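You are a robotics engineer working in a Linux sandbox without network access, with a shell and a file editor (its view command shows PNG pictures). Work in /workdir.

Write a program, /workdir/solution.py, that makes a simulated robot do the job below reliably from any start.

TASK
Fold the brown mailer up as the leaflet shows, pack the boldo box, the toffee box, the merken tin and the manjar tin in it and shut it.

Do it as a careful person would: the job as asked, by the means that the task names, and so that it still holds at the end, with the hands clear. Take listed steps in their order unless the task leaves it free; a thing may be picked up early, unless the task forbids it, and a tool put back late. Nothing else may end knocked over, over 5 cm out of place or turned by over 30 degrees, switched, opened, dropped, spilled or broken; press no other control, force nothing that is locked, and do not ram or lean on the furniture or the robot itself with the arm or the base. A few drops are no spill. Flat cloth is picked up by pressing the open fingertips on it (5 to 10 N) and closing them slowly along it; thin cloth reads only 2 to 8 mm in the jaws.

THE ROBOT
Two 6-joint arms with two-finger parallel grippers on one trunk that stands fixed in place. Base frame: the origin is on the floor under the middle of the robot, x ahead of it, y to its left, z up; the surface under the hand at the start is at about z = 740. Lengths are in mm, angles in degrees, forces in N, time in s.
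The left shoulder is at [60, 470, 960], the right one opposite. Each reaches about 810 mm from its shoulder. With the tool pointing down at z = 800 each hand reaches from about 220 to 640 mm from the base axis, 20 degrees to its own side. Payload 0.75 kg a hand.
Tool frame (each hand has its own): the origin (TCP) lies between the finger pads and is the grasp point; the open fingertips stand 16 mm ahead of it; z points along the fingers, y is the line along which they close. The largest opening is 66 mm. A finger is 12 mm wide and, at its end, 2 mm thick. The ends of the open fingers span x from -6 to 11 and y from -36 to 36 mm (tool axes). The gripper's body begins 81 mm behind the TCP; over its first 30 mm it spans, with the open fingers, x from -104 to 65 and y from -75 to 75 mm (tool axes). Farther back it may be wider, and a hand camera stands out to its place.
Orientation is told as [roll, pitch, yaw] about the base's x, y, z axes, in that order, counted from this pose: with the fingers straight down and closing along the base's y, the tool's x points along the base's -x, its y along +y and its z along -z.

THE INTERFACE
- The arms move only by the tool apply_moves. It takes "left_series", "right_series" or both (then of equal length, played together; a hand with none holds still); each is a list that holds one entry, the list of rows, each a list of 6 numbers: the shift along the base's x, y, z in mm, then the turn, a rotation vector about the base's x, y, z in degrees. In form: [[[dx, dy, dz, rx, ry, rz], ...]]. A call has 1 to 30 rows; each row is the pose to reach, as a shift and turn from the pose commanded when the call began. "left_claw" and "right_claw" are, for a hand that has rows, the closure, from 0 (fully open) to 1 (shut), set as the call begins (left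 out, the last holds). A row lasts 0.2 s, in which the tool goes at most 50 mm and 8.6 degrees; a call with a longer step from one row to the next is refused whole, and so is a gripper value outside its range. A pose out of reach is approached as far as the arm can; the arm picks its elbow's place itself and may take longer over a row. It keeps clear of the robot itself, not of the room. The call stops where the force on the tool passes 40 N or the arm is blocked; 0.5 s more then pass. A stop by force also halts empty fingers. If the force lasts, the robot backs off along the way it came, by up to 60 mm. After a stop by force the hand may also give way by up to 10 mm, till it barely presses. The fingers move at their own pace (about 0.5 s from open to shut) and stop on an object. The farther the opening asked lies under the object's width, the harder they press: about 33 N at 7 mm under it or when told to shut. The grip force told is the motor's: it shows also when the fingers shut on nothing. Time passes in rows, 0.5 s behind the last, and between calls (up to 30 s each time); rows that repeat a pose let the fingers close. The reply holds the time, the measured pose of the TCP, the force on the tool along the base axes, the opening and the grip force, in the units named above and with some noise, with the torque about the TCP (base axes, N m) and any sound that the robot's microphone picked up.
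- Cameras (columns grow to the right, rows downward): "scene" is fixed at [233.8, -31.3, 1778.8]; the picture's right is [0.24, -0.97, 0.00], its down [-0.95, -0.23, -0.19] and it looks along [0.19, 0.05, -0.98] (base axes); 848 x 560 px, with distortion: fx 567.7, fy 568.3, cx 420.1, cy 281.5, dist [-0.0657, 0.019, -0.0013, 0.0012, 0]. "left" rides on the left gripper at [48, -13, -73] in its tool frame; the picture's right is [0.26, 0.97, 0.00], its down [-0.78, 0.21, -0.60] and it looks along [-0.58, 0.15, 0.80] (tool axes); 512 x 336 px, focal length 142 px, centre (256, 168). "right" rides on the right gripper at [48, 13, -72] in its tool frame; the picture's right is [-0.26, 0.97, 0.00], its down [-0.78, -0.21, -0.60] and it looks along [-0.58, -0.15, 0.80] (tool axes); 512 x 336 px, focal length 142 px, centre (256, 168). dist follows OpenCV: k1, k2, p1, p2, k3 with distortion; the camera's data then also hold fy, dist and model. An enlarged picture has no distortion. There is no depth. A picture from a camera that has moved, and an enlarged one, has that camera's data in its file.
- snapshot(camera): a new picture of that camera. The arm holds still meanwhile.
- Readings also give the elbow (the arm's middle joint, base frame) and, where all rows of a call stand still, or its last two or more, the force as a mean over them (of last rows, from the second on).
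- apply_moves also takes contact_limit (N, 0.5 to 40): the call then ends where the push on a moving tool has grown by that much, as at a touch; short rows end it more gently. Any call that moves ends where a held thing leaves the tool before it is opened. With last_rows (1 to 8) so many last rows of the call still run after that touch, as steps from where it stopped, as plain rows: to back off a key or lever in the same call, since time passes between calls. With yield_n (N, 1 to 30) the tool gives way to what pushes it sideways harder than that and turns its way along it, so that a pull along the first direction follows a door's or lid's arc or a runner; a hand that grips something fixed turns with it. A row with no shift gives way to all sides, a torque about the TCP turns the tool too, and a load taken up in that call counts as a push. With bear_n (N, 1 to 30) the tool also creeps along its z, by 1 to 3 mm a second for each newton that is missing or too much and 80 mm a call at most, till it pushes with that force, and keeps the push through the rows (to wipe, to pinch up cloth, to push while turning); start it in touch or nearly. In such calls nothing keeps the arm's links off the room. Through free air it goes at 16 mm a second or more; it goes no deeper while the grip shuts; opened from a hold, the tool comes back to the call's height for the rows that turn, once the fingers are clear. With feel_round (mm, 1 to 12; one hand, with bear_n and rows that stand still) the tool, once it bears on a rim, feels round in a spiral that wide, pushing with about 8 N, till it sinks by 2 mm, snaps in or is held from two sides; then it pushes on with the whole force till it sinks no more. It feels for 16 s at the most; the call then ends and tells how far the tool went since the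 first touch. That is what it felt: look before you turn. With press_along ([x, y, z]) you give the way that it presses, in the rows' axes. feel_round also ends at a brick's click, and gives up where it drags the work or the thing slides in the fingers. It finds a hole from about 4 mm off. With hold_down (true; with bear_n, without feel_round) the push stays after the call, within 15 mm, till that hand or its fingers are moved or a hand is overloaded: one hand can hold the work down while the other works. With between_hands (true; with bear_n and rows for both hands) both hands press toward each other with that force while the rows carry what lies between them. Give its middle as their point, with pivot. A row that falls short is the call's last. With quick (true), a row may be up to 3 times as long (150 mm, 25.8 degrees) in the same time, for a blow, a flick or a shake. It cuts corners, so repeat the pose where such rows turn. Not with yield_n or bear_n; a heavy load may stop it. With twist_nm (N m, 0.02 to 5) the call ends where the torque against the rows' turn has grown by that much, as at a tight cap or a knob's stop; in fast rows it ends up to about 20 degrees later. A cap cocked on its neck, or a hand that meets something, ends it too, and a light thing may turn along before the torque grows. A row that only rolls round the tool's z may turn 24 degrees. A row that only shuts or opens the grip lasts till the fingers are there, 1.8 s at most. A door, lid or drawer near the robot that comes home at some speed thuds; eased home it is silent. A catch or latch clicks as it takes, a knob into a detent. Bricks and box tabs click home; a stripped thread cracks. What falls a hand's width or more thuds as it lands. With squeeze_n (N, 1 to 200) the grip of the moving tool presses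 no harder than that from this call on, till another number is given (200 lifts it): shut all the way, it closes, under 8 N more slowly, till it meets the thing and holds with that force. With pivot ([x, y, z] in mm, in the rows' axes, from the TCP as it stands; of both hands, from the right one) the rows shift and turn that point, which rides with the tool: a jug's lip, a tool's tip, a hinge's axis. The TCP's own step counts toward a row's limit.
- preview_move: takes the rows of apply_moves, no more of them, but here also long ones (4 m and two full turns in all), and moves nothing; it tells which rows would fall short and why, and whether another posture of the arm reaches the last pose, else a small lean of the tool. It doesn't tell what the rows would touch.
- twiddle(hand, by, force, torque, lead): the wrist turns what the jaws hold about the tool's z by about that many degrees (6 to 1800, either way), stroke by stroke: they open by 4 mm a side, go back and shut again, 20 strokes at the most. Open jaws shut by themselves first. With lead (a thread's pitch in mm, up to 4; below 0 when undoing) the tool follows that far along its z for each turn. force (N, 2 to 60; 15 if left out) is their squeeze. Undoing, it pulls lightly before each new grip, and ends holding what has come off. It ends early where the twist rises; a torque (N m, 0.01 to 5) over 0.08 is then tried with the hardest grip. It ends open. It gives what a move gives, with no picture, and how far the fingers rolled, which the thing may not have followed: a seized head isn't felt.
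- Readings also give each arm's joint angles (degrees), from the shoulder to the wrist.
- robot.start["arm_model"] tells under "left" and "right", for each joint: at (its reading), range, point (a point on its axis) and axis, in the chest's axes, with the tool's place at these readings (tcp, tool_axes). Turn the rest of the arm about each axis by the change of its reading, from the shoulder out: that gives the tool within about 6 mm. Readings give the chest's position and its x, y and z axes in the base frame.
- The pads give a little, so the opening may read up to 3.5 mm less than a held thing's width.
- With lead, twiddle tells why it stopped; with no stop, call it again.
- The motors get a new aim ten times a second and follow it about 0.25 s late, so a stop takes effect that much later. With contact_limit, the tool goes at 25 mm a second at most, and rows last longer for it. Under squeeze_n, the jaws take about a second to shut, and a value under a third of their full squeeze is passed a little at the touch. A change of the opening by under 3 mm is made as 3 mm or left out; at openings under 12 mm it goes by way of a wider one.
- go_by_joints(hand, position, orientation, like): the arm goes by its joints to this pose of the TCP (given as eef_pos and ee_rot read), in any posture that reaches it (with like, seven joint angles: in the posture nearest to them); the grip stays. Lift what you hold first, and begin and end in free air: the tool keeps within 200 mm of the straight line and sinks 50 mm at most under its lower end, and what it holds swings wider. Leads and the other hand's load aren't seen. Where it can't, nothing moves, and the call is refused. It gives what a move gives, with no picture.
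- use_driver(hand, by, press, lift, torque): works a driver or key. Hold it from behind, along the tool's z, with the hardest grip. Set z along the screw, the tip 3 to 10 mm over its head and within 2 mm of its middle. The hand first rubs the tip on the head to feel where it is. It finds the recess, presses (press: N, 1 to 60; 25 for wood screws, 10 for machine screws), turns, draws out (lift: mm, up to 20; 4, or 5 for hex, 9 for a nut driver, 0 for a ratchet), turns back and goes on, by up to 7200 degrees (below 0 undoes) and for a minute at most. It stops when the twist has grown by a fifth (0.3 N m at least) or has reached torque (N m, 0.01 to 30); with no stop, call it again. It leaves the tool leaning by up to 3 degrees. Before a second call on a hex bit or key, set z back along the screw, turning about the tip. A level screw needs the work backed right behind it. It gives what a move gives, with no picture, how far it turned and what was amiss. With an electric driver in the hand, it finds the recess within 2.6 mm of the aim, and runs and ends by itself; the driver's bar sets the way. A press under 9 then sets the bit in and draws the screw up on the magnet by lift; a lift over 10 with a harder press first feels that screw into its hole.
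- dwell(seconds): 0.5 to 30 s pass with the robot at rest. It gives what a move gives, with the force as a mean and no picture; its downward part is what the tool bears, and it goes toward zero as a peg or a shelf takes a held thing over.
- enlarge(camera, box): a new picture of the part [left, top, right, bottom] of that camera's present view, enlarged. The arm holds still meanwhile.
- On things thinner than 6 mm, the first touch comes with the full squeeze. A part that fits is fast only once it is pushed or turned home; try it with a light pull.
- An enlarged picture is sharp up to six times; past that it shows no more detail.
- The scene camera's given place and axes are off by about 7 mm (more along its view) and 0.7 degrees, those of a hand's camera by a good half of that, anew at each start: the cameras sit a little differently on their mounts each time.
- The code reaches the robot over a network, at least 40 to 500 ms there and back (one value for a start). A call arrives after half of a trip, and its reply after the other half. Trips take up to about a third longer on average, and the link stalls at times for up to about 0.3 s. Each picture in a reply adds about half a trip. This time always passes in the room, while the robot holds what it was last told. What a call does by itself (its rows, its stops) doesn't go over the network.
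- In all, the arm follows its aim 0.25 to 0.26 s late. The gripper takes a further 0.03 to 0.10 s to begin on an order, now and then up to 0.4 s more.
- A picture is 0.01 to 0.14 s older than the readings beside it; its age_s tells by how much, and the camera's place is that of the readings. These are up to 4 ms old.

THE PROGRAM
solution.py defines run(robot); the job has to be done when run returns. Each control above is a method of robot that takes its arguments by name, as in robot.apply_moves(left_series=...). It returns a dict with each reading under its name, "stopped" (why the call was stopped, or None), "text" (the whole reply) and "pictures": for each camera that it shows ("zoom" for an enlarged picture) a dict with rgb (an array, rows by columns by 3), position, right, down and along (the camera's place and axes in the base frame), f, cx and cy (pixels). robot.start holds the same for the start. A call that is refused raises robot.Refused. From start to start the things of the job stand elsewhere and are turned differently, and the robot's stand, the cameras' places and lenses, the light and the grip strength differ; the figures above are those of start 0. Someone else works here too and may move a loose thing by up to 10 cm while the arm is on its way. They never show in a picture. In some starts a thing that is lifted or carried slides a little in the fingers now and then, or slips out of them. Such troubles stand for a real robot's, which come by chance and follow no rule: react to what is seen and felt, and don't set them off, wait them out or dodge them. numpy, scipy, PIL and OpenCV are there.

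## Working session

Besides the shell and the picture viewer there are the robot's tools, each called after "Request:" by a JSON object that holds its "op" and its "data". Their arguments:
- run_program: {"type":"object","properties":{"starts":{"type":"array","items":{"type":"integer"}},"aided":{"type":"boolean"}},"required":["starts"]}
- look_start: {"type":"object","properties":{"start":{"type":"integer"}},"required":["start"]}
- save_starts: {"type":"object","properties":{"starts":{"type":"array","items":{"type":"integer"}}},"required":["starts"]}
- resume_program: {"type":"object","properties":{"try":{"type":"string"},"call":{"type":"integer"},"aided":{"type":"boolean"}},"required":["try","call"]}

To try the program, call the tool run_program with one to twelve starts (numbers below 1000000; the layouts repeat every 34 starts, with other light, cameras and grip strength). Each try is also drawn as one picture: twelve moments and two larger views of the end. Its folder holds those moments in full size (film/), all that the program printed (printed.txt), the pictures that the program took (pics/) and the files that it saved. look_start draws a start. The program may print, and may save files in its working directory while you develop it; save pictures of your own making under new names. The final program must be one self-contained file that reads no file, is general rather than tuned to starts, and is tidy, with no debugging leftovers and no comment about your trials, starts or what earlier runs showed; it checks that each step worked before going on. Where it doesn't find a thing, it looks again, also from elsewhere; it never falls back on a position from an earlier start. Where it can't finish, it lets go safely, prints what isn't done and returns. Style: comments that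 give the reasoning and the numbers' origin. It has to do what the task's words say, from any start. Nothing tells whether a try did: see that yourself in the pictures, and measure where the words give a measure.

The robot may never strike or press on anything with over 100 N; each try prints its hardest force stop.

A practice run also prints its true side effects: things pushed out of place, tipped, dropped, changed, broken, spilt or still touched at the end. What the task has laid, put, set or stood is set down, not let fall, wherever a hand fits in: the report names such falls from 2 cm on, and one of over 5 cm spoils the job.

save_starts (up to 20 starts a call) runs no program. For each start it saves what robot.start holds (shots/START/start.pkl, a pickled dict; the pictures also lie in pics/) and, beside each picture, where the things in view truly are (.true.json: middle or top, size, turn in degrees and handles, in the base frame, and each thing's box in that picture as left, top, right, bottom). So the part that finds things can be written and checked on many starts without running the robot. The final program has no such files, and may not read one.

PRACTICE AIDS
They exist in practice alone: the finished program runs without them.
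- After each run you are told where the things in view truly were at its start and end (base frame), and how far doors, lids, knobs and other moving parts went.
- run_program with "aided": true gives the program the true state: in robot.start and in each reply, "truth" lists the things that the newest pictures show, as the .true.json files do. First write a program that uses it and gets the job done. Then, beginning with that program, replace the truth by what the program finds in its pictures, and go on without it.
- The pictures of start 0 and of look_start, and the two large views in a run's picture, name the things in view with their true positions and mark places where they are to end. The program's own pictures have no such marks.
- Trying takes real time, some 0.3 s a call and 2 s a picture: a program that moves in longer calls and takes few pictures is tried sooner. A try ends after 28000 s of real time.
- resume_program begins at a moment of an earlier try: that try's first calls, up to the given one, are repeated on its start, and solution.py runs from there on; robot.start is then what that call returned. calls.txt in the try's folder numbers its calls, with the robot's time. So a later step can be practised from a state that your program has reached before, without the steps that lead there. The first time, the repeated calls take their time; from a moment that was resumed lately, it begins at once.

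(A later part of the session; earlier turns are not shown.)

View /workdir/tmp/top.png

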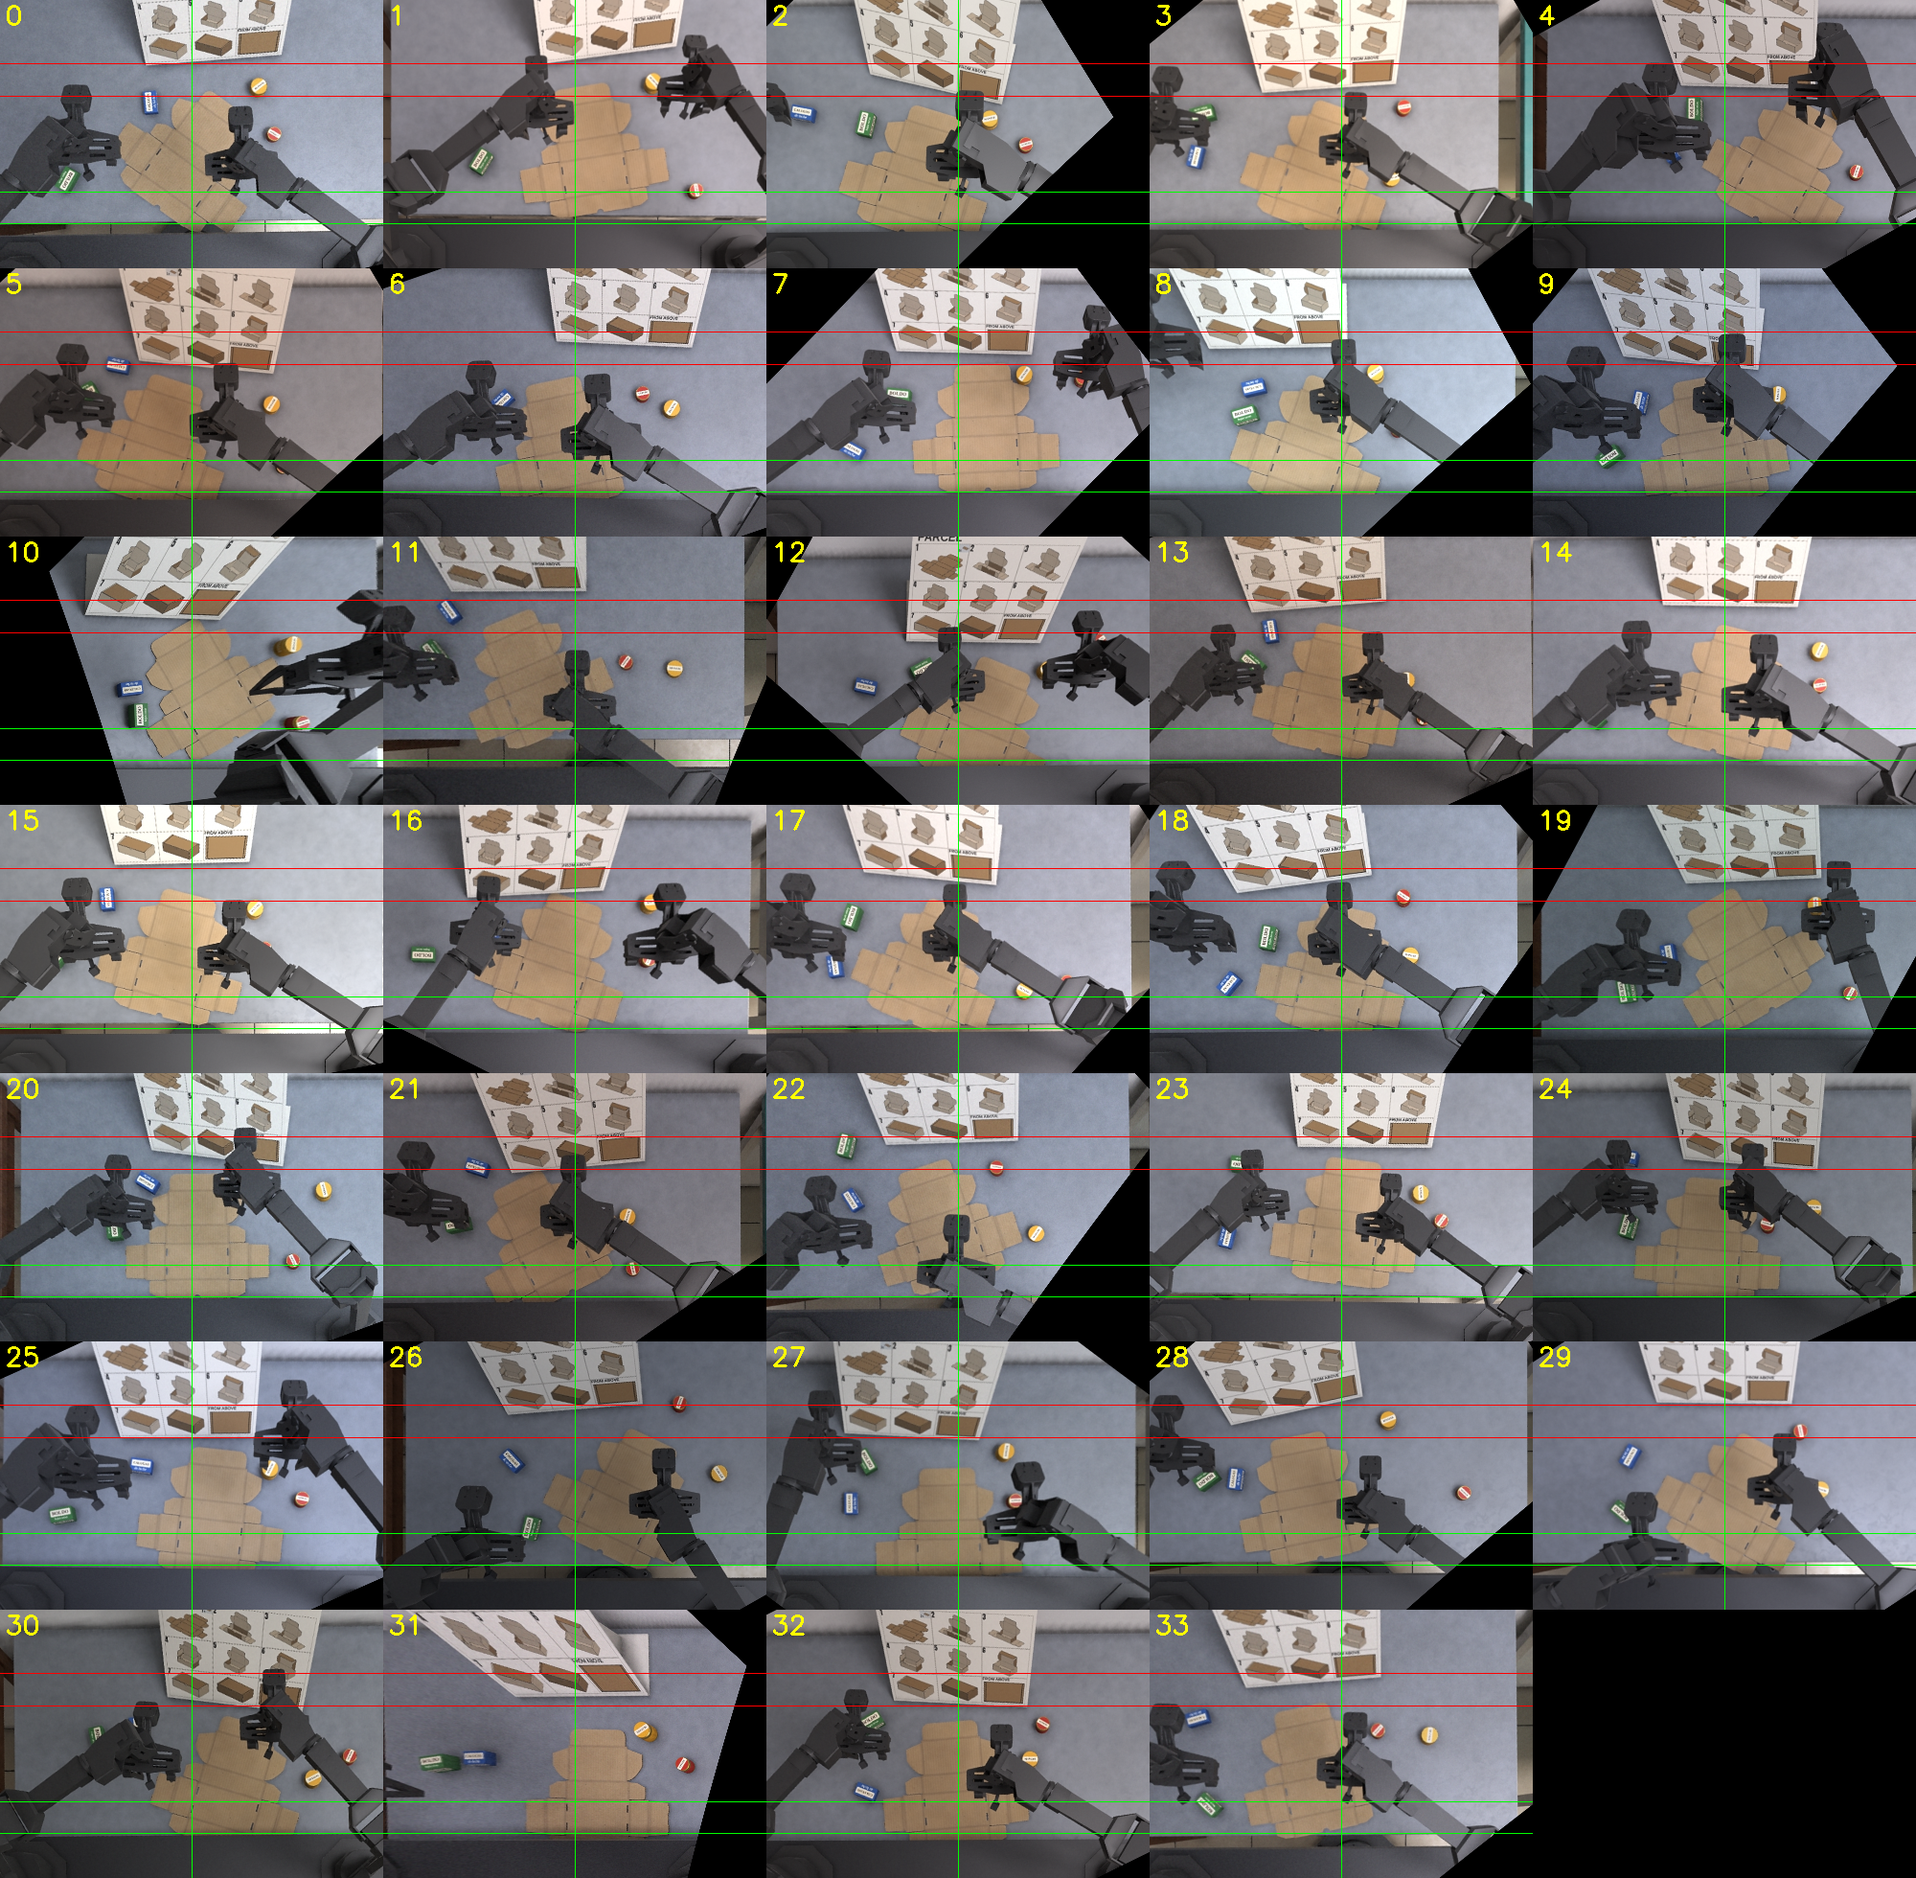

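```bash
cd /workdir/dev && cat > lab.py <<'EOF'
import numpy as np, cv2, pickle, time
from scipy.spatial.transform import Rotation as Rot
np.set_printoptions(precision=1, suppress=True, linewidth=200)
X, Y, Z = np.eye(3)
R0 = np.diag([-1., 1, -1])
TIP = np.array([2.5, 0, 16.])
def rot(ax, deg): return Rot.from_rotvec(np.asarray(ax, float) * np.radians(deg)).as_matrix()
def rvec(R): return np.degrees(Rot.from_matrix(R).as_rotvec())
def tool(az, tilt, spin=0): return rot(Z, az) @ rot(Y, -tilt) @ R0 @ rot(Z, spin)
def V(*a): return np.array(a, float)

class Lab:
    def __init__(s, robot, cmd=None):
        s.robot = robot; s.take(robot.start); s.T = {}
        s.cmd = {h: (s.p[h].copy(), s.R[h].copy() if robot.start['t'] > 0 else R0.copy()) for h in ('left', 'right')}
        s.take(robot.start)
    def take(s, r):
        if 'left_eef_pos' in r:
            s.r = r
            s.p = {h: np.array(r[h + '_eef_pos']) for h in ('left', 'right')}
            s.R = {h: Rot.from_euler('xyz', r[h + '_ee_rot'], degrees=True).as_matrix() @ R0 for h in ('left', 'right')}
        if r.get('truth') and hasattr(s, 'T'):
            for t in r['truth']: s.T[t['name'].replace('brown mailer ', '')] = t
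        return r
    def tip(s, h): return s.p[h] + s.R[h] @ TIP
    def ctip(s, h): return s.cmd[h][0] + s.cmd[h][1] @ TIP
    def go(s, left=None, right=None, speed=150, claw={}, hold=0, **kw):
        """left/right: list of (tip, R or None) way points"""
        ways = {h: w for h, w in (('left', left), ('right', right)) if w is not None}
        n = max(len(w) for w in ways.values())
        cur = {h: (s.ctip(h), s.cmd[h][1]) for h in ways}
        rows = {h: [] for h in ways}
        for i in range(n):
            nxt = {}
            for h, w in ways.items():
                p, R = w[min(i, len(w) - 1)]
                nxt[h] = (cur[h][0] if p is None else np.array(p, float), cur[h][1] if R is None else R)
            k = max(max(np.linalg.norm(nxt[h][0] - cur[h][0]) / (speed * .2), np.linalg.norm(rvec(nxt[h][1] @ cur[h][1].T)) / 8) for h in ways)
            k = max(1, int(np.ceil(k - 1e-6)))
            for h in ways:
                dv = rvec(nxt[h][1] @ cur[h][1].T)
                for j in range(1, k + 1):
                    R = rot(dv, j / k) @ cur[h][1]
                    rows[h].append((cur[h][0] + (nxt[h][0] - cur[h][0]) * j / k - R @ TIP, R))
            cur = nxt
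        for h in ways: rows[h] += [rows[h][-1]] * hold
        N = len(rows[h])
        for a in range(0, N, 30):
            args = dict(kw)
            for h in ways:
                p0, Rc = s.cmd[h]
                args[h + '_series'] = [[[float(x) for x in (*(p - p0), *rvec(R @ Rc.T))] for p, R in rows[h][a:a + 30]]]
                if h in claw: args[h + '_claw'] = float(claw[h])
            r = s.take(s.robot.apply_moves(**args))
            for h in ways: s.cmd[h] = rows[h][a:a + 30][-1]
            extra = [l for l in r['text'].split('\n') if not l.startswith(('t:', 'left_', 'right_', 'chest', 'left joints', 'right joints'))]
            if extra: print('   !', extra)
            if r['stopped']:
                print('STOPPED', r['stopped'])
                for h in ways: s.cmd[h] = (s.p[h].copy(), s.R[h].copy())
                break
        return r
    def show(s, tag, hs=('left', 'right')):
        print(f"[{s.r['t']:.0f}] {tag}", *[f"| {h[0]} tip {s.tip(h)} err {s.tip(h) - s.ctip(h)} rot {rvec(s.R[h] @ s.cmd[h][1].T)} F {np.array(s.r[h + '_contact_force'])} w {s.r[h + '_gripper_width']}" for h in hs])
    def snap(s, cam='scene'): return s.take(s.robot.snapshot(camera=cam))['pictures'][cam]
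    def zoom(s, P, half=150, cam='scene'):
        p = s.robot.start['pictures']['scene'] if 'scene' in s.robot.start['pictures'] else s.snap()
        d = np.array(P) - p['position']; z = d @ p['along']
        c = V(p['cx'] + p['f'] * (d @ p['right']) / z, p['cy'] + p['f'] * (d @ p['down']) / z); w = half * p['f'] / z
        return s.take(s.robot.enlarge(camera=cam, box=[int(c[0] - 1.5 * w), int(c[1] - w), int(c[0] + 1.5 * w), int(c[1] + w)]))['pictures']['zoom']
    def angles(s, tag=''):
        m = s.T['brown mailer']
        print('   >>', tag, m['centre'], m['yaw'], m['tilt'], {k.replace('left', 'L').replace('right', 'R'): t['now'] for k, t in sorted(s.T.items()) if abs(t.get('now', 0)) > 0.4})
    def M(s, u, v, z=0):
        m = s.T['brown mailer']
        return V(*m['centre'][:2], 740) + rot(Z, m['yaw'] + 90) @ V(u, v, z)
EOF
cat > e1.py <<'EOF'
def run(robot):
    L = Lab(robot); M = L.M
    RR = tool(90, 35); RL = tool(-90, 35)
    L.go(left=[(M(0, 270, 100), RL)], right=[(M(0, -60, 80), RR)], claw={'left': 1, 'right': 1}); L.show('above')
    for z in (20, 12, 8, 4, 0, -4, -8):
        L.go(left=[(M(0, 245, z), RL)], right=[(M(0, -60, z), RR)], speed=60, hold=2); L.show(f'z{z}')
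    L.snap('left'); L.zoom(M(0, 100), 150); L.angles()
    L.go(left=[(M(0, 245, -2), RL)], hold=2); L.show('ease')
    for v in (235, 228, 222, 216):
        L.go(left=[(M(0, v, -2), RL)], speed=30, hold=1); L.show(f'v{v}')
    L.snap('left'); L.zoom(M(0, 100), 150); L.angles()
    for v, z in ((214, 10), (210, 20), (200, 35)):
        L.go(left=[(M(0, v, z), RL)], speed=30, hold=1); L.show(f'v{v}'); L.snap('left'); L.angles()
    L.zoom(M(0, 100), 150); L.angles()
EOF
cat lab.py e1.py > ../solution.py
```

```text
(no output)
```

Request:
{"op": "run_program", "data": {"starts": [20], "aided": true}}

```text
start 20: the program ran to its end; ended at 27 s after 24 calls; force stops 1, the hardest at 46 N; side effects: parcel is still touched; picture: runs/005_start20/film.png
truly, at the start (base frame, mm): brown mailer middle [313.0, 2.0, 741.0], turned -90.0 degrees; boldo box middle [413.0, 261.0, 755.0], turned -174.0 degrees; brown mailer inside top [317.0, 2.0, 743.0], turned -90.0 degrees; toffee box middle [558.0, 157.0, 751.0], turned 59.0 degrees; merken tin middle [308.0, -301.0, 755.0], turned -153.0 degrees; manjar tin middle [527.0, -396.0, 755.0], turned -165.0 degrees; brown mailer left outer wall middle [312.0, 135.0, 741.0], turned to -0.0 degrees (shut 90.0, open 0.0); brown mailer left back ear middle [397.0, 128.0, 741.0], turned to 0.0 degrees (shut 90.0, open 0.0); brown mailer left wall top middle [312.0, 168.0, 741.0], turned to 0.0 degrees (shut 90.0, open 0.0); brown mailer left inner wall middle [311.0, 200.0, 741.0], turned to 0.0 degrees (shut 90.0, open 0.0); brown mailer left front ear middle [227.0, 127.0, 741.0], turned to -0.0 degrees (shut 90.0, open 0.0); brown mailer back wall middle [399.0, 3.0, 741.0], turned to -0.0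 degrees (shut 90.0, open 0.0); brown mailer front wall middle [227.0, 2.0, 741.0], turned to 0.0 degrees (shut 90.0, open 0.0); brown mailer left lid wing middle [483.0, 117.0, 741.0], turned to 0.0 degrees (shut 90.0, open 0.0); brown mailer right inner wall middle [314.0, -196.0, 741.0], turned to 0.0 degrees (shut 90.0, open 0.0); brown mailer right wall top middle [314.0, -164.0, 741.0], turned to 0.0 degrees (shut 90.0, open 0.0)
truly, at the end (base frame, mm): brown mailer middle [320.0, 2.0, 741.0], turned -90.0 degrees; boldo box middle [413.0, 261.0, 755.0], turned -174.0 degrees; brown mailer inside top [324.0, 2.0, 743.0], turned -90.0 degrees; toffee box middle [558.0, 157.0, 751.0], turned 59.0 degrees; manjar tin middle [527.0, -396.0, 755.0], turned -165.0 degrees; brown mailer left inner wall middle [320.0, 200.0, 742.0], turned to 0.0 degrees (shut 90.0, open 0.0); brown mailer left wall top middle [320.0, 168.0, 742.0], turned to 0.0 degrees (shut 90.0, open 0.0); brown mailer right outer wall middle [320.0, -131.0, 742.0], turned to 0.0 degrees (shut 90.0, open 0.0); brown mailer left outer wall middle [320.0, 135.0, 742.0], turned to 0.0 degrees (shut 90.0, open 0.0); brown mailer right front ear middle [236.0, -123.0, 742.0], turned to 0.0 degrees (shut 90.0, open 0.0); brown mailer front wall middle [235.0, 2.0, 742.0], turned to 0.1 degrees (shut 90.0, open 0.0); brown mailer right wall top middle [320.0, -164.0, 742.0], turned to 0.0 degrees (shut 90.0, open 0.0); brown mailer right back ear middle [405.0, -123.0, 742.0], turned to 0.0 degrees (shut 90.0, open 0.0); brown mailer back wall middle [406.0, 2.0, 741.0], turned to -0.0 degrees (shut 90.0, open 0.0); brown mailer left front ear middle [235.0, 127.0, 742.0], turned to 0.0 degrees (shut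 90.0, open 0.0); brown mailer left back ear middle [405.0, 127.0, 742.0], turned to 0.1 degrees (shut 90.0, open 0.0)
truly, parts that move: brown mailer left outer wall turns from 90 (shut) to 0 (open) degrees: -0 at the start, -0 to 0.2 on the way, 0 at the end; brown mailer left back ear turns from 90 (shut) to 0 (open) degrees: 0 at the start, 0 to 0.1 on the way, 0.1 at the end; brown mailer left wall top turns from 90 (shut) to 0 (open) degrees: 0 at the start, 0 to 0 on the way, 0 at the end; brown mailer left inner wall turns from 90 (shut) to 0 (open) degrees: 0 at the start, 0 to 0 on the way, 0 at the end; brown mailer left front ear turns from 90 (shut) to 0 (open) degrees: -0 at the start, -0 to -0 on the way, 0 at the end; brown mailer back wall turns from 90 (shut) to 0 (open) degrees: -0 at the start, -0 to -0 on the way, -0 at the end; brown mailer front wall turns from 90 (shut) to 0 (open) degrees: 0 at the start, 0 to 0.1 on the way, 0.1 at the end; brown mailer left lid wing turns from 90 (shut) to 0 (open) degrees: 0 at the start, 0 to 0 on the way, 0 at the end
hand): the force on the tool passed its limit at 46 N (the readings are from after the stop); the commanded pose is now the measured one
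[13] z-8 | l tip [311.  247.7 748.7] err [0. 0. 0.] rot [0. 0. 0.] F [ 2.7 -0.5 -0.6] w 0.0 | r tip [315.8 -53.1 748.7] err [0. 0. 0.] rot [0. 0. 0.] F [ 6.2  5.9 -1.5] w 0.0
   >>  [317.0, 10.0, 741.0] -90.0 0 {}
   ! ['stops so far: 1, the hardest at 46 N']
[15] ease | l tip [312.4 247.7 748.2] err [-4.6 -7.3 10.2] rot [-1.3 -0.1 -0.6] F [-13.7   7.9  36.6] w 2.0 | r tip [315.8 -53.5 748.7] err [-0.  -0.4 -0. ] rot [-0.   0.1 -0. ] F [ 7.1  5.7 -2.5] w 0.0
   ! ['stops so far: 1, the hardest at 46 N']
[17] v235 | l tip [312.9 247.7 748.3] err [-4.1  2.7 10.3] rot [-1.3  0.4  0.3] F [-7.7 15.4 15.9] w 3.1 | r tip [315.8 -53.4 748.8] err [ 0.  -0.3  0.1] rot [0. 0. 0.] F [1.1 2.3 0.6] w 0.0
   ! ['stops so far: 1, the hardest at 46 N']
[18] v228 | l tip [309.6 230.9 750.2] err [-7.4 -7.1 12.2] rot [-1.4  0.  -0.9] F [-4.9  2.8  5.7] w 2.0 | r tip [315.5 -53.3 748.9] err [-0.3 -0.2  0.2] rot [-0.  -0.  -0.1] F [1.8 1.3 0.4] w 0.0
   ! ['stops so far: 1, the hardest at 46 N']
[20] v222 | l tip [312.4 227.6 750.2] err [-4.6 -4.4 12.2] rot [-1.4 -0.2 -0.5] F [-5.8  6.8  8.3] w 2.0 | r tip [315.9 -53.5 748.9] err [ 0.1 -0.4  0.2] rot [-0.  -0.  -0.1] F [ 0.6 -0.4  0.9] w 0.0
   ! ['stops so far: 1, the hardest at 46 N']
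[21] v216 | l tip [314.7 222.3 750.9] err [-3.3 -1.7 12.9] rot [-1.4 -0.2 -0. ] F [-7.3  9.5 12.8] w 2.0 | r tip [316.4 -54.1 749.1] err [ 0.6 -1.   0.4] rot [-0.  -0.  -0.2] F [ 0.2 -1.5  0.3] w 0.0
   >>  [320.0, 4.0, 742.0] -90.0 0 {}
   ! ['stops so far: 1, the hardest at 46 N']
[23] v214 | l tip [310.9 213.5 753.9] err [-9.1 -4.5  3.9] rot [-0.7  0.8 -0.7] F [-0.8  1.4 -7.8] w 2.0 | r tip [316.6 -54.1 749.2] err [ 0.8 -1.   0.5] rot [-0.  -0.  -0.2] F [-0.9 -1.3  0.3] w 0.0
   >>  [320.0, 2.0, 741.0] -90.0 0 {}
   ! ['stops so far: 1, the hardest at 46 N']
[25] v210 | l tip [310.6 208.3 763. ] err [-9.4 -3.7  3. ] rot [-0.8  1.  -0.7] F [ 0.1  0.  -8. ] w 2.0 | r tip [316.6 -54.1 749.2] err [ 0.8 -1.   0.5] rot [-0.  -0.  -0.2] F [-0.7 -1.2  0.3] w 0.0
   >>  [320.0, 2.0, 742.0] -90.0 0 {}
   ! ['stops so far: 1, the hardest at 46 N']
[27] v200 | l tip [310.9 198.3 779. ] err [-9.1 -3.7  4. ] rot [-0.7  1.  -0.7] F [-0.6 -0.6 -8. ] w 2.0 | r tip [316.5 -54.  749.2] err [ 0.7 -0.9  0.5] rot [ 0.  -0.1 -0.2] F [ 0.2 -1.  -0.4] w 0.0
   >>  [320.0, 2.0, 741.0] -90.0 0 {}
   >>  [320.0, 2.0, 741.0] -90.0 0 {}
```

```bash
cd /workdir && cat > dev/last.sh <<'EOF'
#!/bin/bash
ls -d /workdir/runs/*/ | sort -V | tail -${1:-1} | head -1
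EOF
chmod +x dev/last.sh; cat > dev/mont.py <<'EOF'
"""montage of a run's pictures: mont.py rundir pattern cols width [first last]"""
import sys,glob,cv2,numpy as np,os
d,pat,cols,w=sys.argv[1],sys.argv[2],int(sys.argv[3]),int(sys.argv[4])
fs=sorted(f for p in pat.split(',') for f in glob.glob(f'{d}/{p}.png'))
if len(sys.argv)>5: fs=fs[int(sys.argv[5]):int(sys.argv[6]) if len(sys.argv)>6 else None]
h=w*2//3; ims=[]
for f in fs:
    im=cv2.imread(f); k=min(w/im.shape[1],h/im.shape[0]); im=cv2.resize(im,None,fx=k,fy=k,interpolation=cv2.INTER_AREA if k<1 else cv2.INTER_CUBIC)
    im=(255*(im/255.)**0.8).astype(np.uint8)
    o=np.zeros((h,w,3),np.uint8); o[:im.shape[0],:im.shape[1]]=im[:h,:w]
    cv2.putText(o,os.path.basename(f)[:-4],(3,14),0,0.5,(0,255,255),1); ims.append(o)
while len(ims)%cols: ims.append(ims[0]*0)
cv2.imwrite('/workdir/tmp/v.png',np.vstack([np.hstack(ims[i:i+cols]) for i in range(0,len(ims),cols)]))
EOF
D=$(dev/last.sh); cat $D/printed.txt; python3 dev/mont.py $D 'pics/0*_zoom,pics/0*_left' 3 520 1
```

```text
[3] above | l tip [313.6 270.9 848.9] err [ 0.6 -1.1  8.9] rot [-0.1 -0.2 -0.5] F [ 0.9 -0.6  3.2] w 0.0 | r tip [313.1 -61.4 823.4] err [ 0.1 -3.4  3.4] rot [-0.5 -0.2  0.7] F [-2.5 -1.6  3.7] w 0.0
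[6] z20 | l tip [309.6 248.3 765.5] err [-3.4  1.3  5.5] rot [-0.   0.8 -0.4] F [-4.9  4.1  5. ] w 0.0 | r tip [312.3 -59.9 763.3] err [-0.7 -1.9  3.3] rot [-0.2  0.1  0.7] F [0.2 0.2 4. ] w 0.0
[7] z12 | l tip [309.1 248.1 758. ] err [-3.9  1.1  6. ] rot [-0.1  0.7 -0.5] F [-4.5  3.3  5.5] w 0.0 | r tip [311.9 -60.6 755.7] err [-1.1 -2.6  3.7] rot [-0.3  0.1  0.6] F [ 0.  -0.9  4.9] w 0.0
[8] z8 | l tip [309.2 247.9 754.3] err [-3.8  0.9  6.3] rot [-0.   0.7 -0.3] F [-5.1  2.6  5.9] w 0.0 | r tip [311.9 -60.5 751.4] err [-1.1 -2.5  3.4] rot [-0.3  0.1  0.5] F [ 0.3 -2.5  5.1] w 0.0
[10] z4 | l tip [308.9 247.8 750.2] err [-4.1  0.8  6.2] rot [-0.1  0.7 -0.4] F [-4.   2.5  5.4] w 0.0 | r tip [311.4 -60.1 748.7] err [-1.6 -2.1  4.7] rot [-0.2  0.1  0.5] F [-3.5 -5.1  7.1] w 0.0
[11] z0 | l tip [308.8 248.  748.1] err [-4.2  0.   8.1] rot [-0.2  0.7 -0.7] F [-6.4  5.5 17.4] w 0.0 | r tip [312.5 -59.1 748.3] err [-0.5 -2.1  8.3] rot [0.2 0.  0.2] F [ -6.5 -10.5  16.1] w 0.0
[12] z-4 | l tip [309.1 248.2 748.1] err [-3.9 -0.8 12.1] rot [-0.7  0.7 -0.7] F [-13.1  11.6  30.8] w 0.0 | r tip [313.9 -56.6 748.3] err [ 0.9 -0.6 12.3] rot [ 0.5 -0.1  0.1] F [ -7.  -10.9  19.5] w 0.0
   ! ['stops so far: 1, the hardest at 46 N', 'stopped in row 2 (left hand): the force on the tool passed its limit at 46 N (the readings are from after the stop); the commanded pose is now the measured one']
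STOPPED stopped in row 2 (left hand): the force on the tool passed its limit at 46 N (the readings are from after the stop); the commanded pose is now the measured one
[13] z-8 | l tip [311.  247.7 748.7] err [0. 0. 0.] rot [0. 0. 0.] F [ 2.7 -0.5 -0.6] w 0.0 | r tip [315.8 -53.1 748.7] err [0. 0. 0.] rot [0. 0. 0.] F [ 6.2  5.9 -1.5] w 0.0
   >>  [317.0, 10.0, 741.0] -90.0 0 {}
   ! ['stops so far: 1, the hardest at 46 N']
[15] ease | l tip [312.4 247.7 748.2] err [-4.6 -7.3 10.2] rot [-1.3 -0.1 -0.6] F [-13.7   7.9  36.6] w 2.0 | r tip [315.8 -53.5 748.7] err [-0.  -0.4 -0. ] rot [-0.   0.1 -0. ] F [ 7.1  5.7 -2.5] w 0.0
   ! ['stops so far: 1, the hardest at 46 N']
[17] v235 | l tip [312.9 247.7 748.3] err [-4.1  2.7 10.3] rot [-1.3  0.4  0.3] F [-7.7 15.4 15.9] w 3.1 | r tip [315.8 -53.4 748.8] err [ 0.  -0.3  0.1] rot [0. 0. 0.] F [1.1 2.3 0.6] w 0.0
   ! ['stops so far: 1, the hardest at 46 N']
[18] v228 | l tip [309.6 230.9 750.2] err [-7.4 -7.1 12.2] rot [-1.4  0.  -0.9] F [-4.9  2.8  5.7] w 2.0 | r tip [315.5 -53.3 748.9] err [-0.3 -0.2  0.2] rot [-0.  -0.  -0.1] F [1.8 1.3 0.4] w 0.0
   ! ['stops so far: 1, the hardest at 46 N']
[20] v222 | l tip [312.4 227.6 750.2] err [-4.6 -4.4 12.2] rot [-1.4 -0.2 -0.5] F [-5.8  6.8  8.3] w 2.0 | r tip [315.9 -53.5 748.9] err [ 0.1 -0.4  0.2] rot [-0.  -0.  -0.1] F [ 0.6 -0.4  0.9] w 0.0
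   ! ['stops so far: 1, the hardest at 46 N']
[21] v216 | l tip [314.7 222.3 750.9] err [-3.3 -1.7 12.9] rot [-1.4 -0.2 -0. ] F [-7.3  9.5 12.8] w 2.0 | r tip [316.4 -54.1 749.1] err [ 0.6 -1.   0.4] rot [-0.  -0.  -0.2] F [ 0.2 -1.5  0.3] w 0.0
   >>  [320.0, 4.0, 742.0] -90.0 0 {}
   ! ['stops so far: 1, the hardest at 46 N']
[23] v214 | l tip [310.9 213.5 753.9] err [-9.1 -4.5  3.9] rot [-0.7  0.8 -0.7] F [-0.8  1.4 -7.8] w 2.0 | r tip [316.6 -54.1 749.2] err [ 0.8 -1.   0.5] rot [-0.  -0.  -0.2] F [-0.9 -1.3  0.3] w 0.0
   >>  [320.0, 2.0, 741.0] -90.0 0 {}
   ! ['stops so far: 1, the hardest at 46 N']
[25] v210 | l tip [310.6 208.3 763. ] err [-9.4 -3.7  3. ] rot [-0.8  1.  -0.7] F [ 0.1  0.  -8. ] w 2.0 | r tip [316.6 -54.1 749.2] err [ 0.8 -1.   0.5] rot [-0.  -0.  -0.2] F [-0.7 -1.2  0.3] w 0.0
   >>  [320.0, 2.0, 742.0] -90.0 0 {}
   ! ['stops so far: 1, the hardest at 46 N']
[27] v200 | l tip [310.9 198.3 779. ] err [-9.1 -3.7  4. ] rot [-0.7  1.  -0.7] F [-0.6 -0.6 -8. ] w 2.0 | r tip [316.5 -54.  749.2] err [ 0.7 -0.9  0.5] rot [ 0.  -0.1 -0.2] F [ 0.2 -1.  -0.4] w 0.0
   >>  [320.0, 2.0, 741.0] -90.0 0 {}
   >>  [320.0, 2.0, 741.0] -90.0 0 {}
```

View /workdir/tmp/v.png

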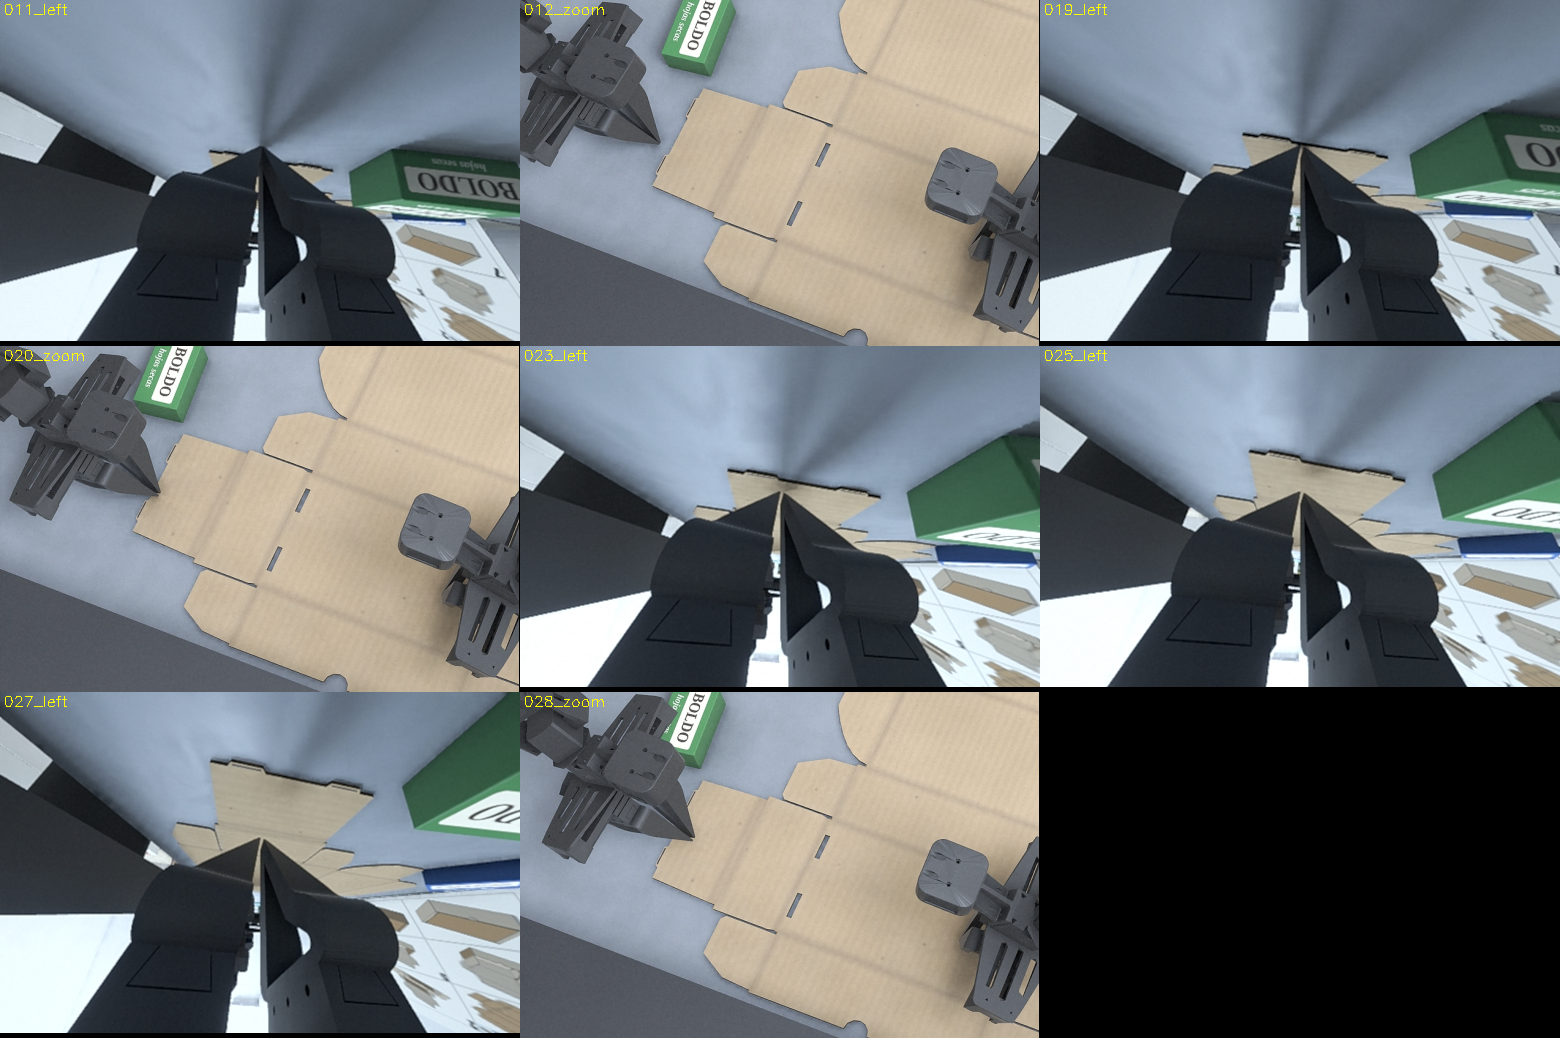

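```bash
cd /workdir/dev && python3 - <<'EOF'
s=open('lab.py').read()
s=s.replace("X, Y, Z = np.eye(3)","X, Y, Z = np.eye(3)\n_log = open('log.txt', 'w')\n_print = print\ndef print(*a): _print(*a, file=_log, flush=True)")
s=s.replace("('t:', 'left_',","('t:', 'stop', 'left_',")
s=s.replace("print('STOPPED', r['stopped'])","print('STOPPED', r['stopped'][:110])")
s+='''
    def touch(s, h, depth=25, press=0, lim=6):
        r = s.go(**{h: [(s.ctip(h) - depth * Z, None)]}, speed=10, contact_limit=lim)
        z = s.tip(h)[2]; s.show('touch', [h])
        if press: s.go(**{h: [(s.ctip(h) - press * Z, None)]}, speed=20, hold=1); s.show('press', [h])
        return z
'''
open('lab.py','w').write(s)
EOF
cat > e1.py <<'EOF'
def run(robot):
    L = Lab(robot); M = L.M
    RR = tool(90, 35)
    L.go(left=[(M(0, 270, 120), tool(-90, 30, 90))], right=[(M(0, -60, 80), RR)], claw={'left': 0, 'right': 1}); L.show('above')
    L.go(right=[(M(0, -60, 15), RR)]); L.touch('right', press=4)
    for tilt, push, up in ((30, 3, 60), (45, 3, 60)):
        RL = tool(-90, tilt, 90)
        off = RL @ Y * 33; off = off if off[2] > 0 else -off
        P = lambda u, v, z: M(u, v, z) + off
        L.go(left=[(P(0, 240, 60), RL), (P(0, 240, 12), RL)])
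        z = L.touch('left') - off[2] - 740; L.show('both')
        for v in (232, 226, 222, 219):
            L.go(left=[(P(0, v, z - 1), RL)], speed=20, hold=1); L.show(f'v{v}', ['left'])
        L.snap('left'); L.zoom(M(0, 150), 120); L.angles()
        for v, zz in ((217, 10), (212, 20), (200, 40)):
            L.go(left=[(P(0, v, z + zz), RL)], speed=30, hold=1); L.show(f'v{v}', ['left']); L.snap('left'); L.angles()
        L.zoom(M(0, 150), 120); L.angles()
        L.go(left=[(P(0, 250, z + 40), RL)]); L.snap(); L.angles('released'); L.show('both')
EOF
cat lab.py e1.py > ../solution.py
```

```text
(no output)
```

Request:
{"op": "run_program", "data": {"starts": [20], "aided": true}}

```text
start 20: the program ran to its end; ended at 55 s after 39 calls; force stops 0; side effects: parcel is still touched; picture: runs/006_start20/film.png
truly, at the start (base frame, mm): brown mailer middle [313.0, 2.0, 741.0], turned -90.0 degrees; boldo box middle [413.0, 261.0, 755.0], turned -174.0 degrees; brown mailer inside top [317.0, 2.0, 743.0], turned -90.0 degrees; toffee box middle [558.0, 157.0, 751.0], turned 59.0 degrees; merken tin middle [308.0, -301.0, 755.0], turned -153.0 degrees; manjar tin middle [527.0, -396.0, 755.0], turned -165.0 degrees; brown mailer left outer wall middle [312.0, 135.0, 741.0], turned to -0.0 degrees (shut 90.0, open 0.0); brown mailer left back ear middle [397.0, 128.0, 741.0], turned to 0.0 degrees (shut 90.0, open 0.0); brown mailer left wall top middle [312.0, 168.0, 741.0], turned to 0.0 degrees (shut 90.0, open 0.0); brown mailer left inner wall middle [311.0, 200.0, 741.0], turned to 0.0 degrees (shut 90.0, open 0.0); brown mailer left front ear middle [227.0, 127.0, 741.0], turned to -0.0 degrees (shut 90.0, open 0.0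); brown mailer back wall middle [399.0, 3.0, 741.0], turned to -0.0 degrees (shut 90.0, open 0.0); brown mailer front wall middle [227.0, 2.0, 741.0], turned to 0.0 degrees (shut 90.0, open 0.0); brown mailer left lid wing middle [483.0, 117.0, 741.0], turned to 0.0 degrees (shut 90.0, open 0.0); brown mailer right inner wall middle [314.0, -196.0, 741.0], turned to 0.0 degrees (shut 90.0, open 0.0); brown mailer right wall top middle [314.0, -164.0, 741.0], turned to 0.0 degrees (shut 90.0, open 0.0)
truly, at the end (base frame, mm): brown mailer middle [313.0, 4.0, 741.0], turned -90.0 degrees; boldo box middle [413.0, 261.0, 755.0], turned -174.0 degrees; brown mailer inside top [317.0, 4.0, 743.0], turned -90.0 degrees; toffee box middle [558.0, 157.0, 751.0], turned 59.0 degrees; manjar tin middle [527.0, -396.0, 755.0], turned -165.0 degrees; brown mailer right outer wall middle [314.0, -129.0, 741.0], turned to 0.0 degrees (shut 90.0, open 0.0); brown mailer right wall top middle [314.0, -162.0, 742.0], turned to -0.0 degrees (shut 90.0, open 0.0); brown mailer right front ear middle [229.0, -121.0, 742.0], turned to 0.0 degrees (shut 90.0, open 0.0); brown mailer right back ear middle [399.0, -121.0, 742.0], turned to 0.0 degrees (shut 90.0, open 0.0); brown mailer front wall middle [228.0, 3.0, 742.0], turned to 0.0 degrees (shut 90.0, open 0.0); brown mailer back wall middle [400.0, 4.0, 741.0], turned to 0.0 degrees (shut 90.0, open 0.0); brown mailer right inner wall middle [314.0, -194.0, 742.0], turned to -0.0 degrees (shut 90.0, open 0.0); brown mailer right lid wing middle [485.0, -109.0, 741.0], turned to 0.0 degrees (shut 90.0, open 0.0); brown mailer lid middle [484.0, 5.0, 742.0], turned to -0.0 degrees (shut 90.0, open 0.0); brown mailer left outer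 wall middle [313.0, 137.0, 742.0], turned to 0.0 degrees (shut 90.0, open 0.0); brown mailer left front ear middle [228.0, 128.0, 742.0], turned to -0.0 degrees (shut 90.0, open 0.0)
truly, parts that move: brown mailer left outer wall turns from 90 (shut) to 0 (open) degrees: -0 at the start, -0 to -0 on the way, 0 at the end; brown mailer left back ear turns from 90 (shut) to 0 (open) degrees: 0 at the start, 0 to 0 on the way, 0 at the end; brown mailer left wall top turns from 90 (shut) to 0 (open) degrees: 0 at the start, 0 to 0 on the way, 0 at the end; brown mailer left inner wall turns from 90 (shut) to 0 (open) degrees: 0 at the start, 0 to 0 on the way, 0 at the end; brown mailer left front ear turns from 90 (shut) to 0 (open) degrees: -0 at the start, -0 to -0 on the way, -0 at the end; brown mailer back wall turns from 90 (shut) to 0 (open) degrees: -0 at the start, -0 to -0 on the way, 0 at the end; brown mailer front wall turns from 90 (shut) to 0 (open) degrees: 0 at the start, 0 to 0 on the way, 0 at the end; brown mailer left lid wing turns from 90 (shut) to 0 (open) degrees: 0 at the start, 0 to 0 on the way, 0 at the end
```

```bash
cd /workdir; D=$(dev/last.sh); ls $D; cat $D/log.txt $D/*/log.txt; python3 dev/mont.py $D 'pics/0*_zoom,pics/0*_left' 4 420 1
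```

```text
calls.txt
film
film.png
log.txt
pics
printed.txt
solution.py
   ! ['left hand out of reach, approached as far as the arm can: row 22 (row 22: joint 6 at its end (1 is at the shoulder); short by 5.0 mm and 3.0 degrees)']
[5] above | l tip [313.5 261.6 875.4] err [  0.5 -10.4  15.4] rot [ 0.8  3.1 10.6] F [-3.5  0.5  1.2] w 66.0 | r tip [315.  -67.1 833.5] err [ 2.  -9.1 13.5] rot [-1.6  1.2 -3.3] F [-1.2 -0.9  4.2] w 0.0
STOPPED stopped in row 13 (right hand): the force on the tool changed by as much as was asked; the commanded pose now 
[10] touch | r tip [315.2 -64.8 748.4] err [0. 0. 0.] rot [0. 0. 0.] F [-0.4  1.5 -0.2] w 0.0
[11] press | r tip [315.5 -63.6 749.4] err [0.3 1.2 4.9] rot [ 0.4 -0.3  0.2] F [-0.4 -1.4  4.6] w 0.0
   ! ['left hand out of reach, approached as far as the arm can: row 4 (row 4: joint 6 at its end (1 is at the shoulder); short by 21.0 mm and 0.0 degrees)']
   ! ['left hand out of reach, approached as far as the arm can: row 6 (row 6: joint 6 at its end (1 is at the shoulder); short by 4.0 mm and 1.0 degrees)']
[14] touch | l tip [311.9 205.1 820.6] err [-1.1 -9.3 77.1] rot [ 1.8  4.1 12. ] F [-4.5  3.3  4.5] w 66.0
[14] both | l tip [311.9 205.1 820.6] err [-1.1 -9.3 77.1] rot [ 1.8  4.1 12. ] F [-4.5  3.3  4.5] w 66.0 | r tip [315.5 -63.9 748.9] err [0.3 1.  4.4] rot [ 0.3 -0.3  0.2] F [-0.8 -2.   4.9] w 0.0
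[19] v232 | l tip [313.  197.6 889.1] err [ 0.  -8.8 69.5] rot [ 2.4  4.  10.9] F [ 1.7 -1.8 -7. ] w 66.0
[21] v226 | l tip [313.2 192.  892.8] err [ 0.2 -8.4 73.2] rot [ 2.1  3.6 10.8] F [-3.9  4.  -0.8] w 66.0
[22] v222 | l tip [312.8 188.6 894.5] err [-0.2 -8.8 74.9] rot [ 1.9  3.4 10.7] F [-5.6  4.6  0.3] w 66.0
[23] v219 | l tip [313.1 186.5 894.3] err [ 0.1 -7.9 74.7] rot [ 1.9  3.4 10.7] F [-5.4  5.8  1. ] w 66.0
   >>  [313.0, 4.0, 741.0] -90.0 0 {}
[25] v217 | l tip [313.9 184.3 899.3] err [ 0.9 -8.2 68.7] rot [ 2.5  4.  11.1] F [-0.9  0.4 -6.9] w 66.0
   >>  [313.0, 4.0, 741.0] -90.0 0 {}
[27] v212 | l tip [313.7 178.7 908.8] err [ 0.7 -8.7 68.2] rot [ 2.7  4.1 11.1] F [ 0.6 -0.8 -7.4] w 66.0
   >>  [313.0, 4.0, 741.0] -90.0 0 {}
[29] v200 | l tip [314.2 166.6 927.2] err [ 1.2 -8.8 66.6] rot [ 2.8  4.1 11. ] F [ 1.  -1.  -7.7] w 66.0
   >>  [313.0, 4.0, 741.0] -90.0 0 {}
   >>  [313.0, 4.0, 741.0] -90.0 0 {}
   >> released [313.0, 4.0, 741.0] -90.0 0 {}
[30] both | l tip [317.  212.8 933.2] err [  4.  -12.6  72.6] rot [ 2.2  3.4 10.9] F [ 9.  -5.3 -1.3] w 66.0 | r tip [315.8 -64.2 748.7] err [0.7 0.7 4.2] rot [ 0.3 -0.3  0.1] F [-0.6 -1.9  5.3] w 0.0
   ! ['left hand out of reach, approached as far as the arm can: row 2 (row 2: joint 6 at its end (1 is at the shoulder); short by 13.0 mm and 5.0 degrees)']
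   ! ['left hand out of reach, approached as far as the arm can: row 5 (row 5: joint 6 at its end (1 is at the shoulder); short by 4.0 mm and 1.0 degrees)']
[34] touch | l tip [316.  209.  907.8] err [  3.  -11.6 157.5] rot [ 7.1  5.7 10.7] F [-1.3  2.   5. ] w 66.0
[34] both | l tip [316.  209.  907.8] err [  3.  -11.6 157.5] rot [ 7.1  5.7 10.7] F [-1.3  2.   5. ] w 66.0 | r tip [315.8 -64.1 748.7] err [0.7 0.8 4.2] rot [ 0.3 -0.3  0.1] F [-1.2 -1.3  5. ] w 0.0
[43] v232 | l tip [ 317.8  201.1 1054. ] err [  4.8 -11.6 147.2] rot [ 7.8  6.4 10.4] F [ 1.2 -0.4 -5.5] w 66.0
[45] v226 | l tip [ 316.1  196.4 1057.3] err [  3.1 -10.2 150.5] rot [ 7.7  6.1 10.3] F [-4.7  4.2 -3.7] w 66.0
[46] v222 | l tip [ 315.   192.8 1059.4] err [  2.   -9.9 152.6] rot [ 7.6  5.9 10.2] F [-7.   5.  -2.5] w 66.0
[47] v219 | l tip [ 315.3  189.8 1059.4] err [  2.3  -9.9 152.6] rot [ 7.6  5.8 10.2] F [-6.1  5.  -3.8] w 66.0
   >>  [313.0, 4.0, 741.0] -90.0 0 {}
[49] v217 | l tip [ 316.9  187.9 1069.5] err [  3.9  -9.8 151.6] rot [ 7.5  5.7 10.4] F [-5.1  3.8 -4.7] w 66.0
   >>  [313.0, 4.0, 741.0] -90.0 0 {}
[50] v212 | l tip [ 316.   181.8 1081. ] err [  3.  -10.9 153.2] rot [ 7.4  5.6 10.4] F [-7.4  3.9 -5.5] w 66.0
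   >>  [313.0, 4.0, 741.0] -90.0 0 {}
[53] v200 | l tip [ 316.2  170.1 1101.3] err [  3.2 -10.6 153.5] rot [ 7.4  5.6 10.4] F [-6.5  5.2 -6.7] w 66.0
   >>  [313.0, 4.0, 741.0] -90.0 0 {}
   >>  [313.0, 4.0, 741.0] -90.0 0 {}
   >> released [313.0, 4.0, 741.0] -90.0 0 {}
[54] both | l tip [ 320.8  215.  1100.2] err [  7.8 -15.7 152.4] rot [ 7.7  6.  10.7] F [ 8.1 -5.4  2.7] w 66.0 | r tip [315.9 -64.  748.7] err [0.8 0.9 4.2] rot [ 0.3 -0.3  0. ] F [-0.7 -0.6  5.2] w 0.0cat: '/workdir/runs/006_start20//*/log.txt': No such file or directory
```

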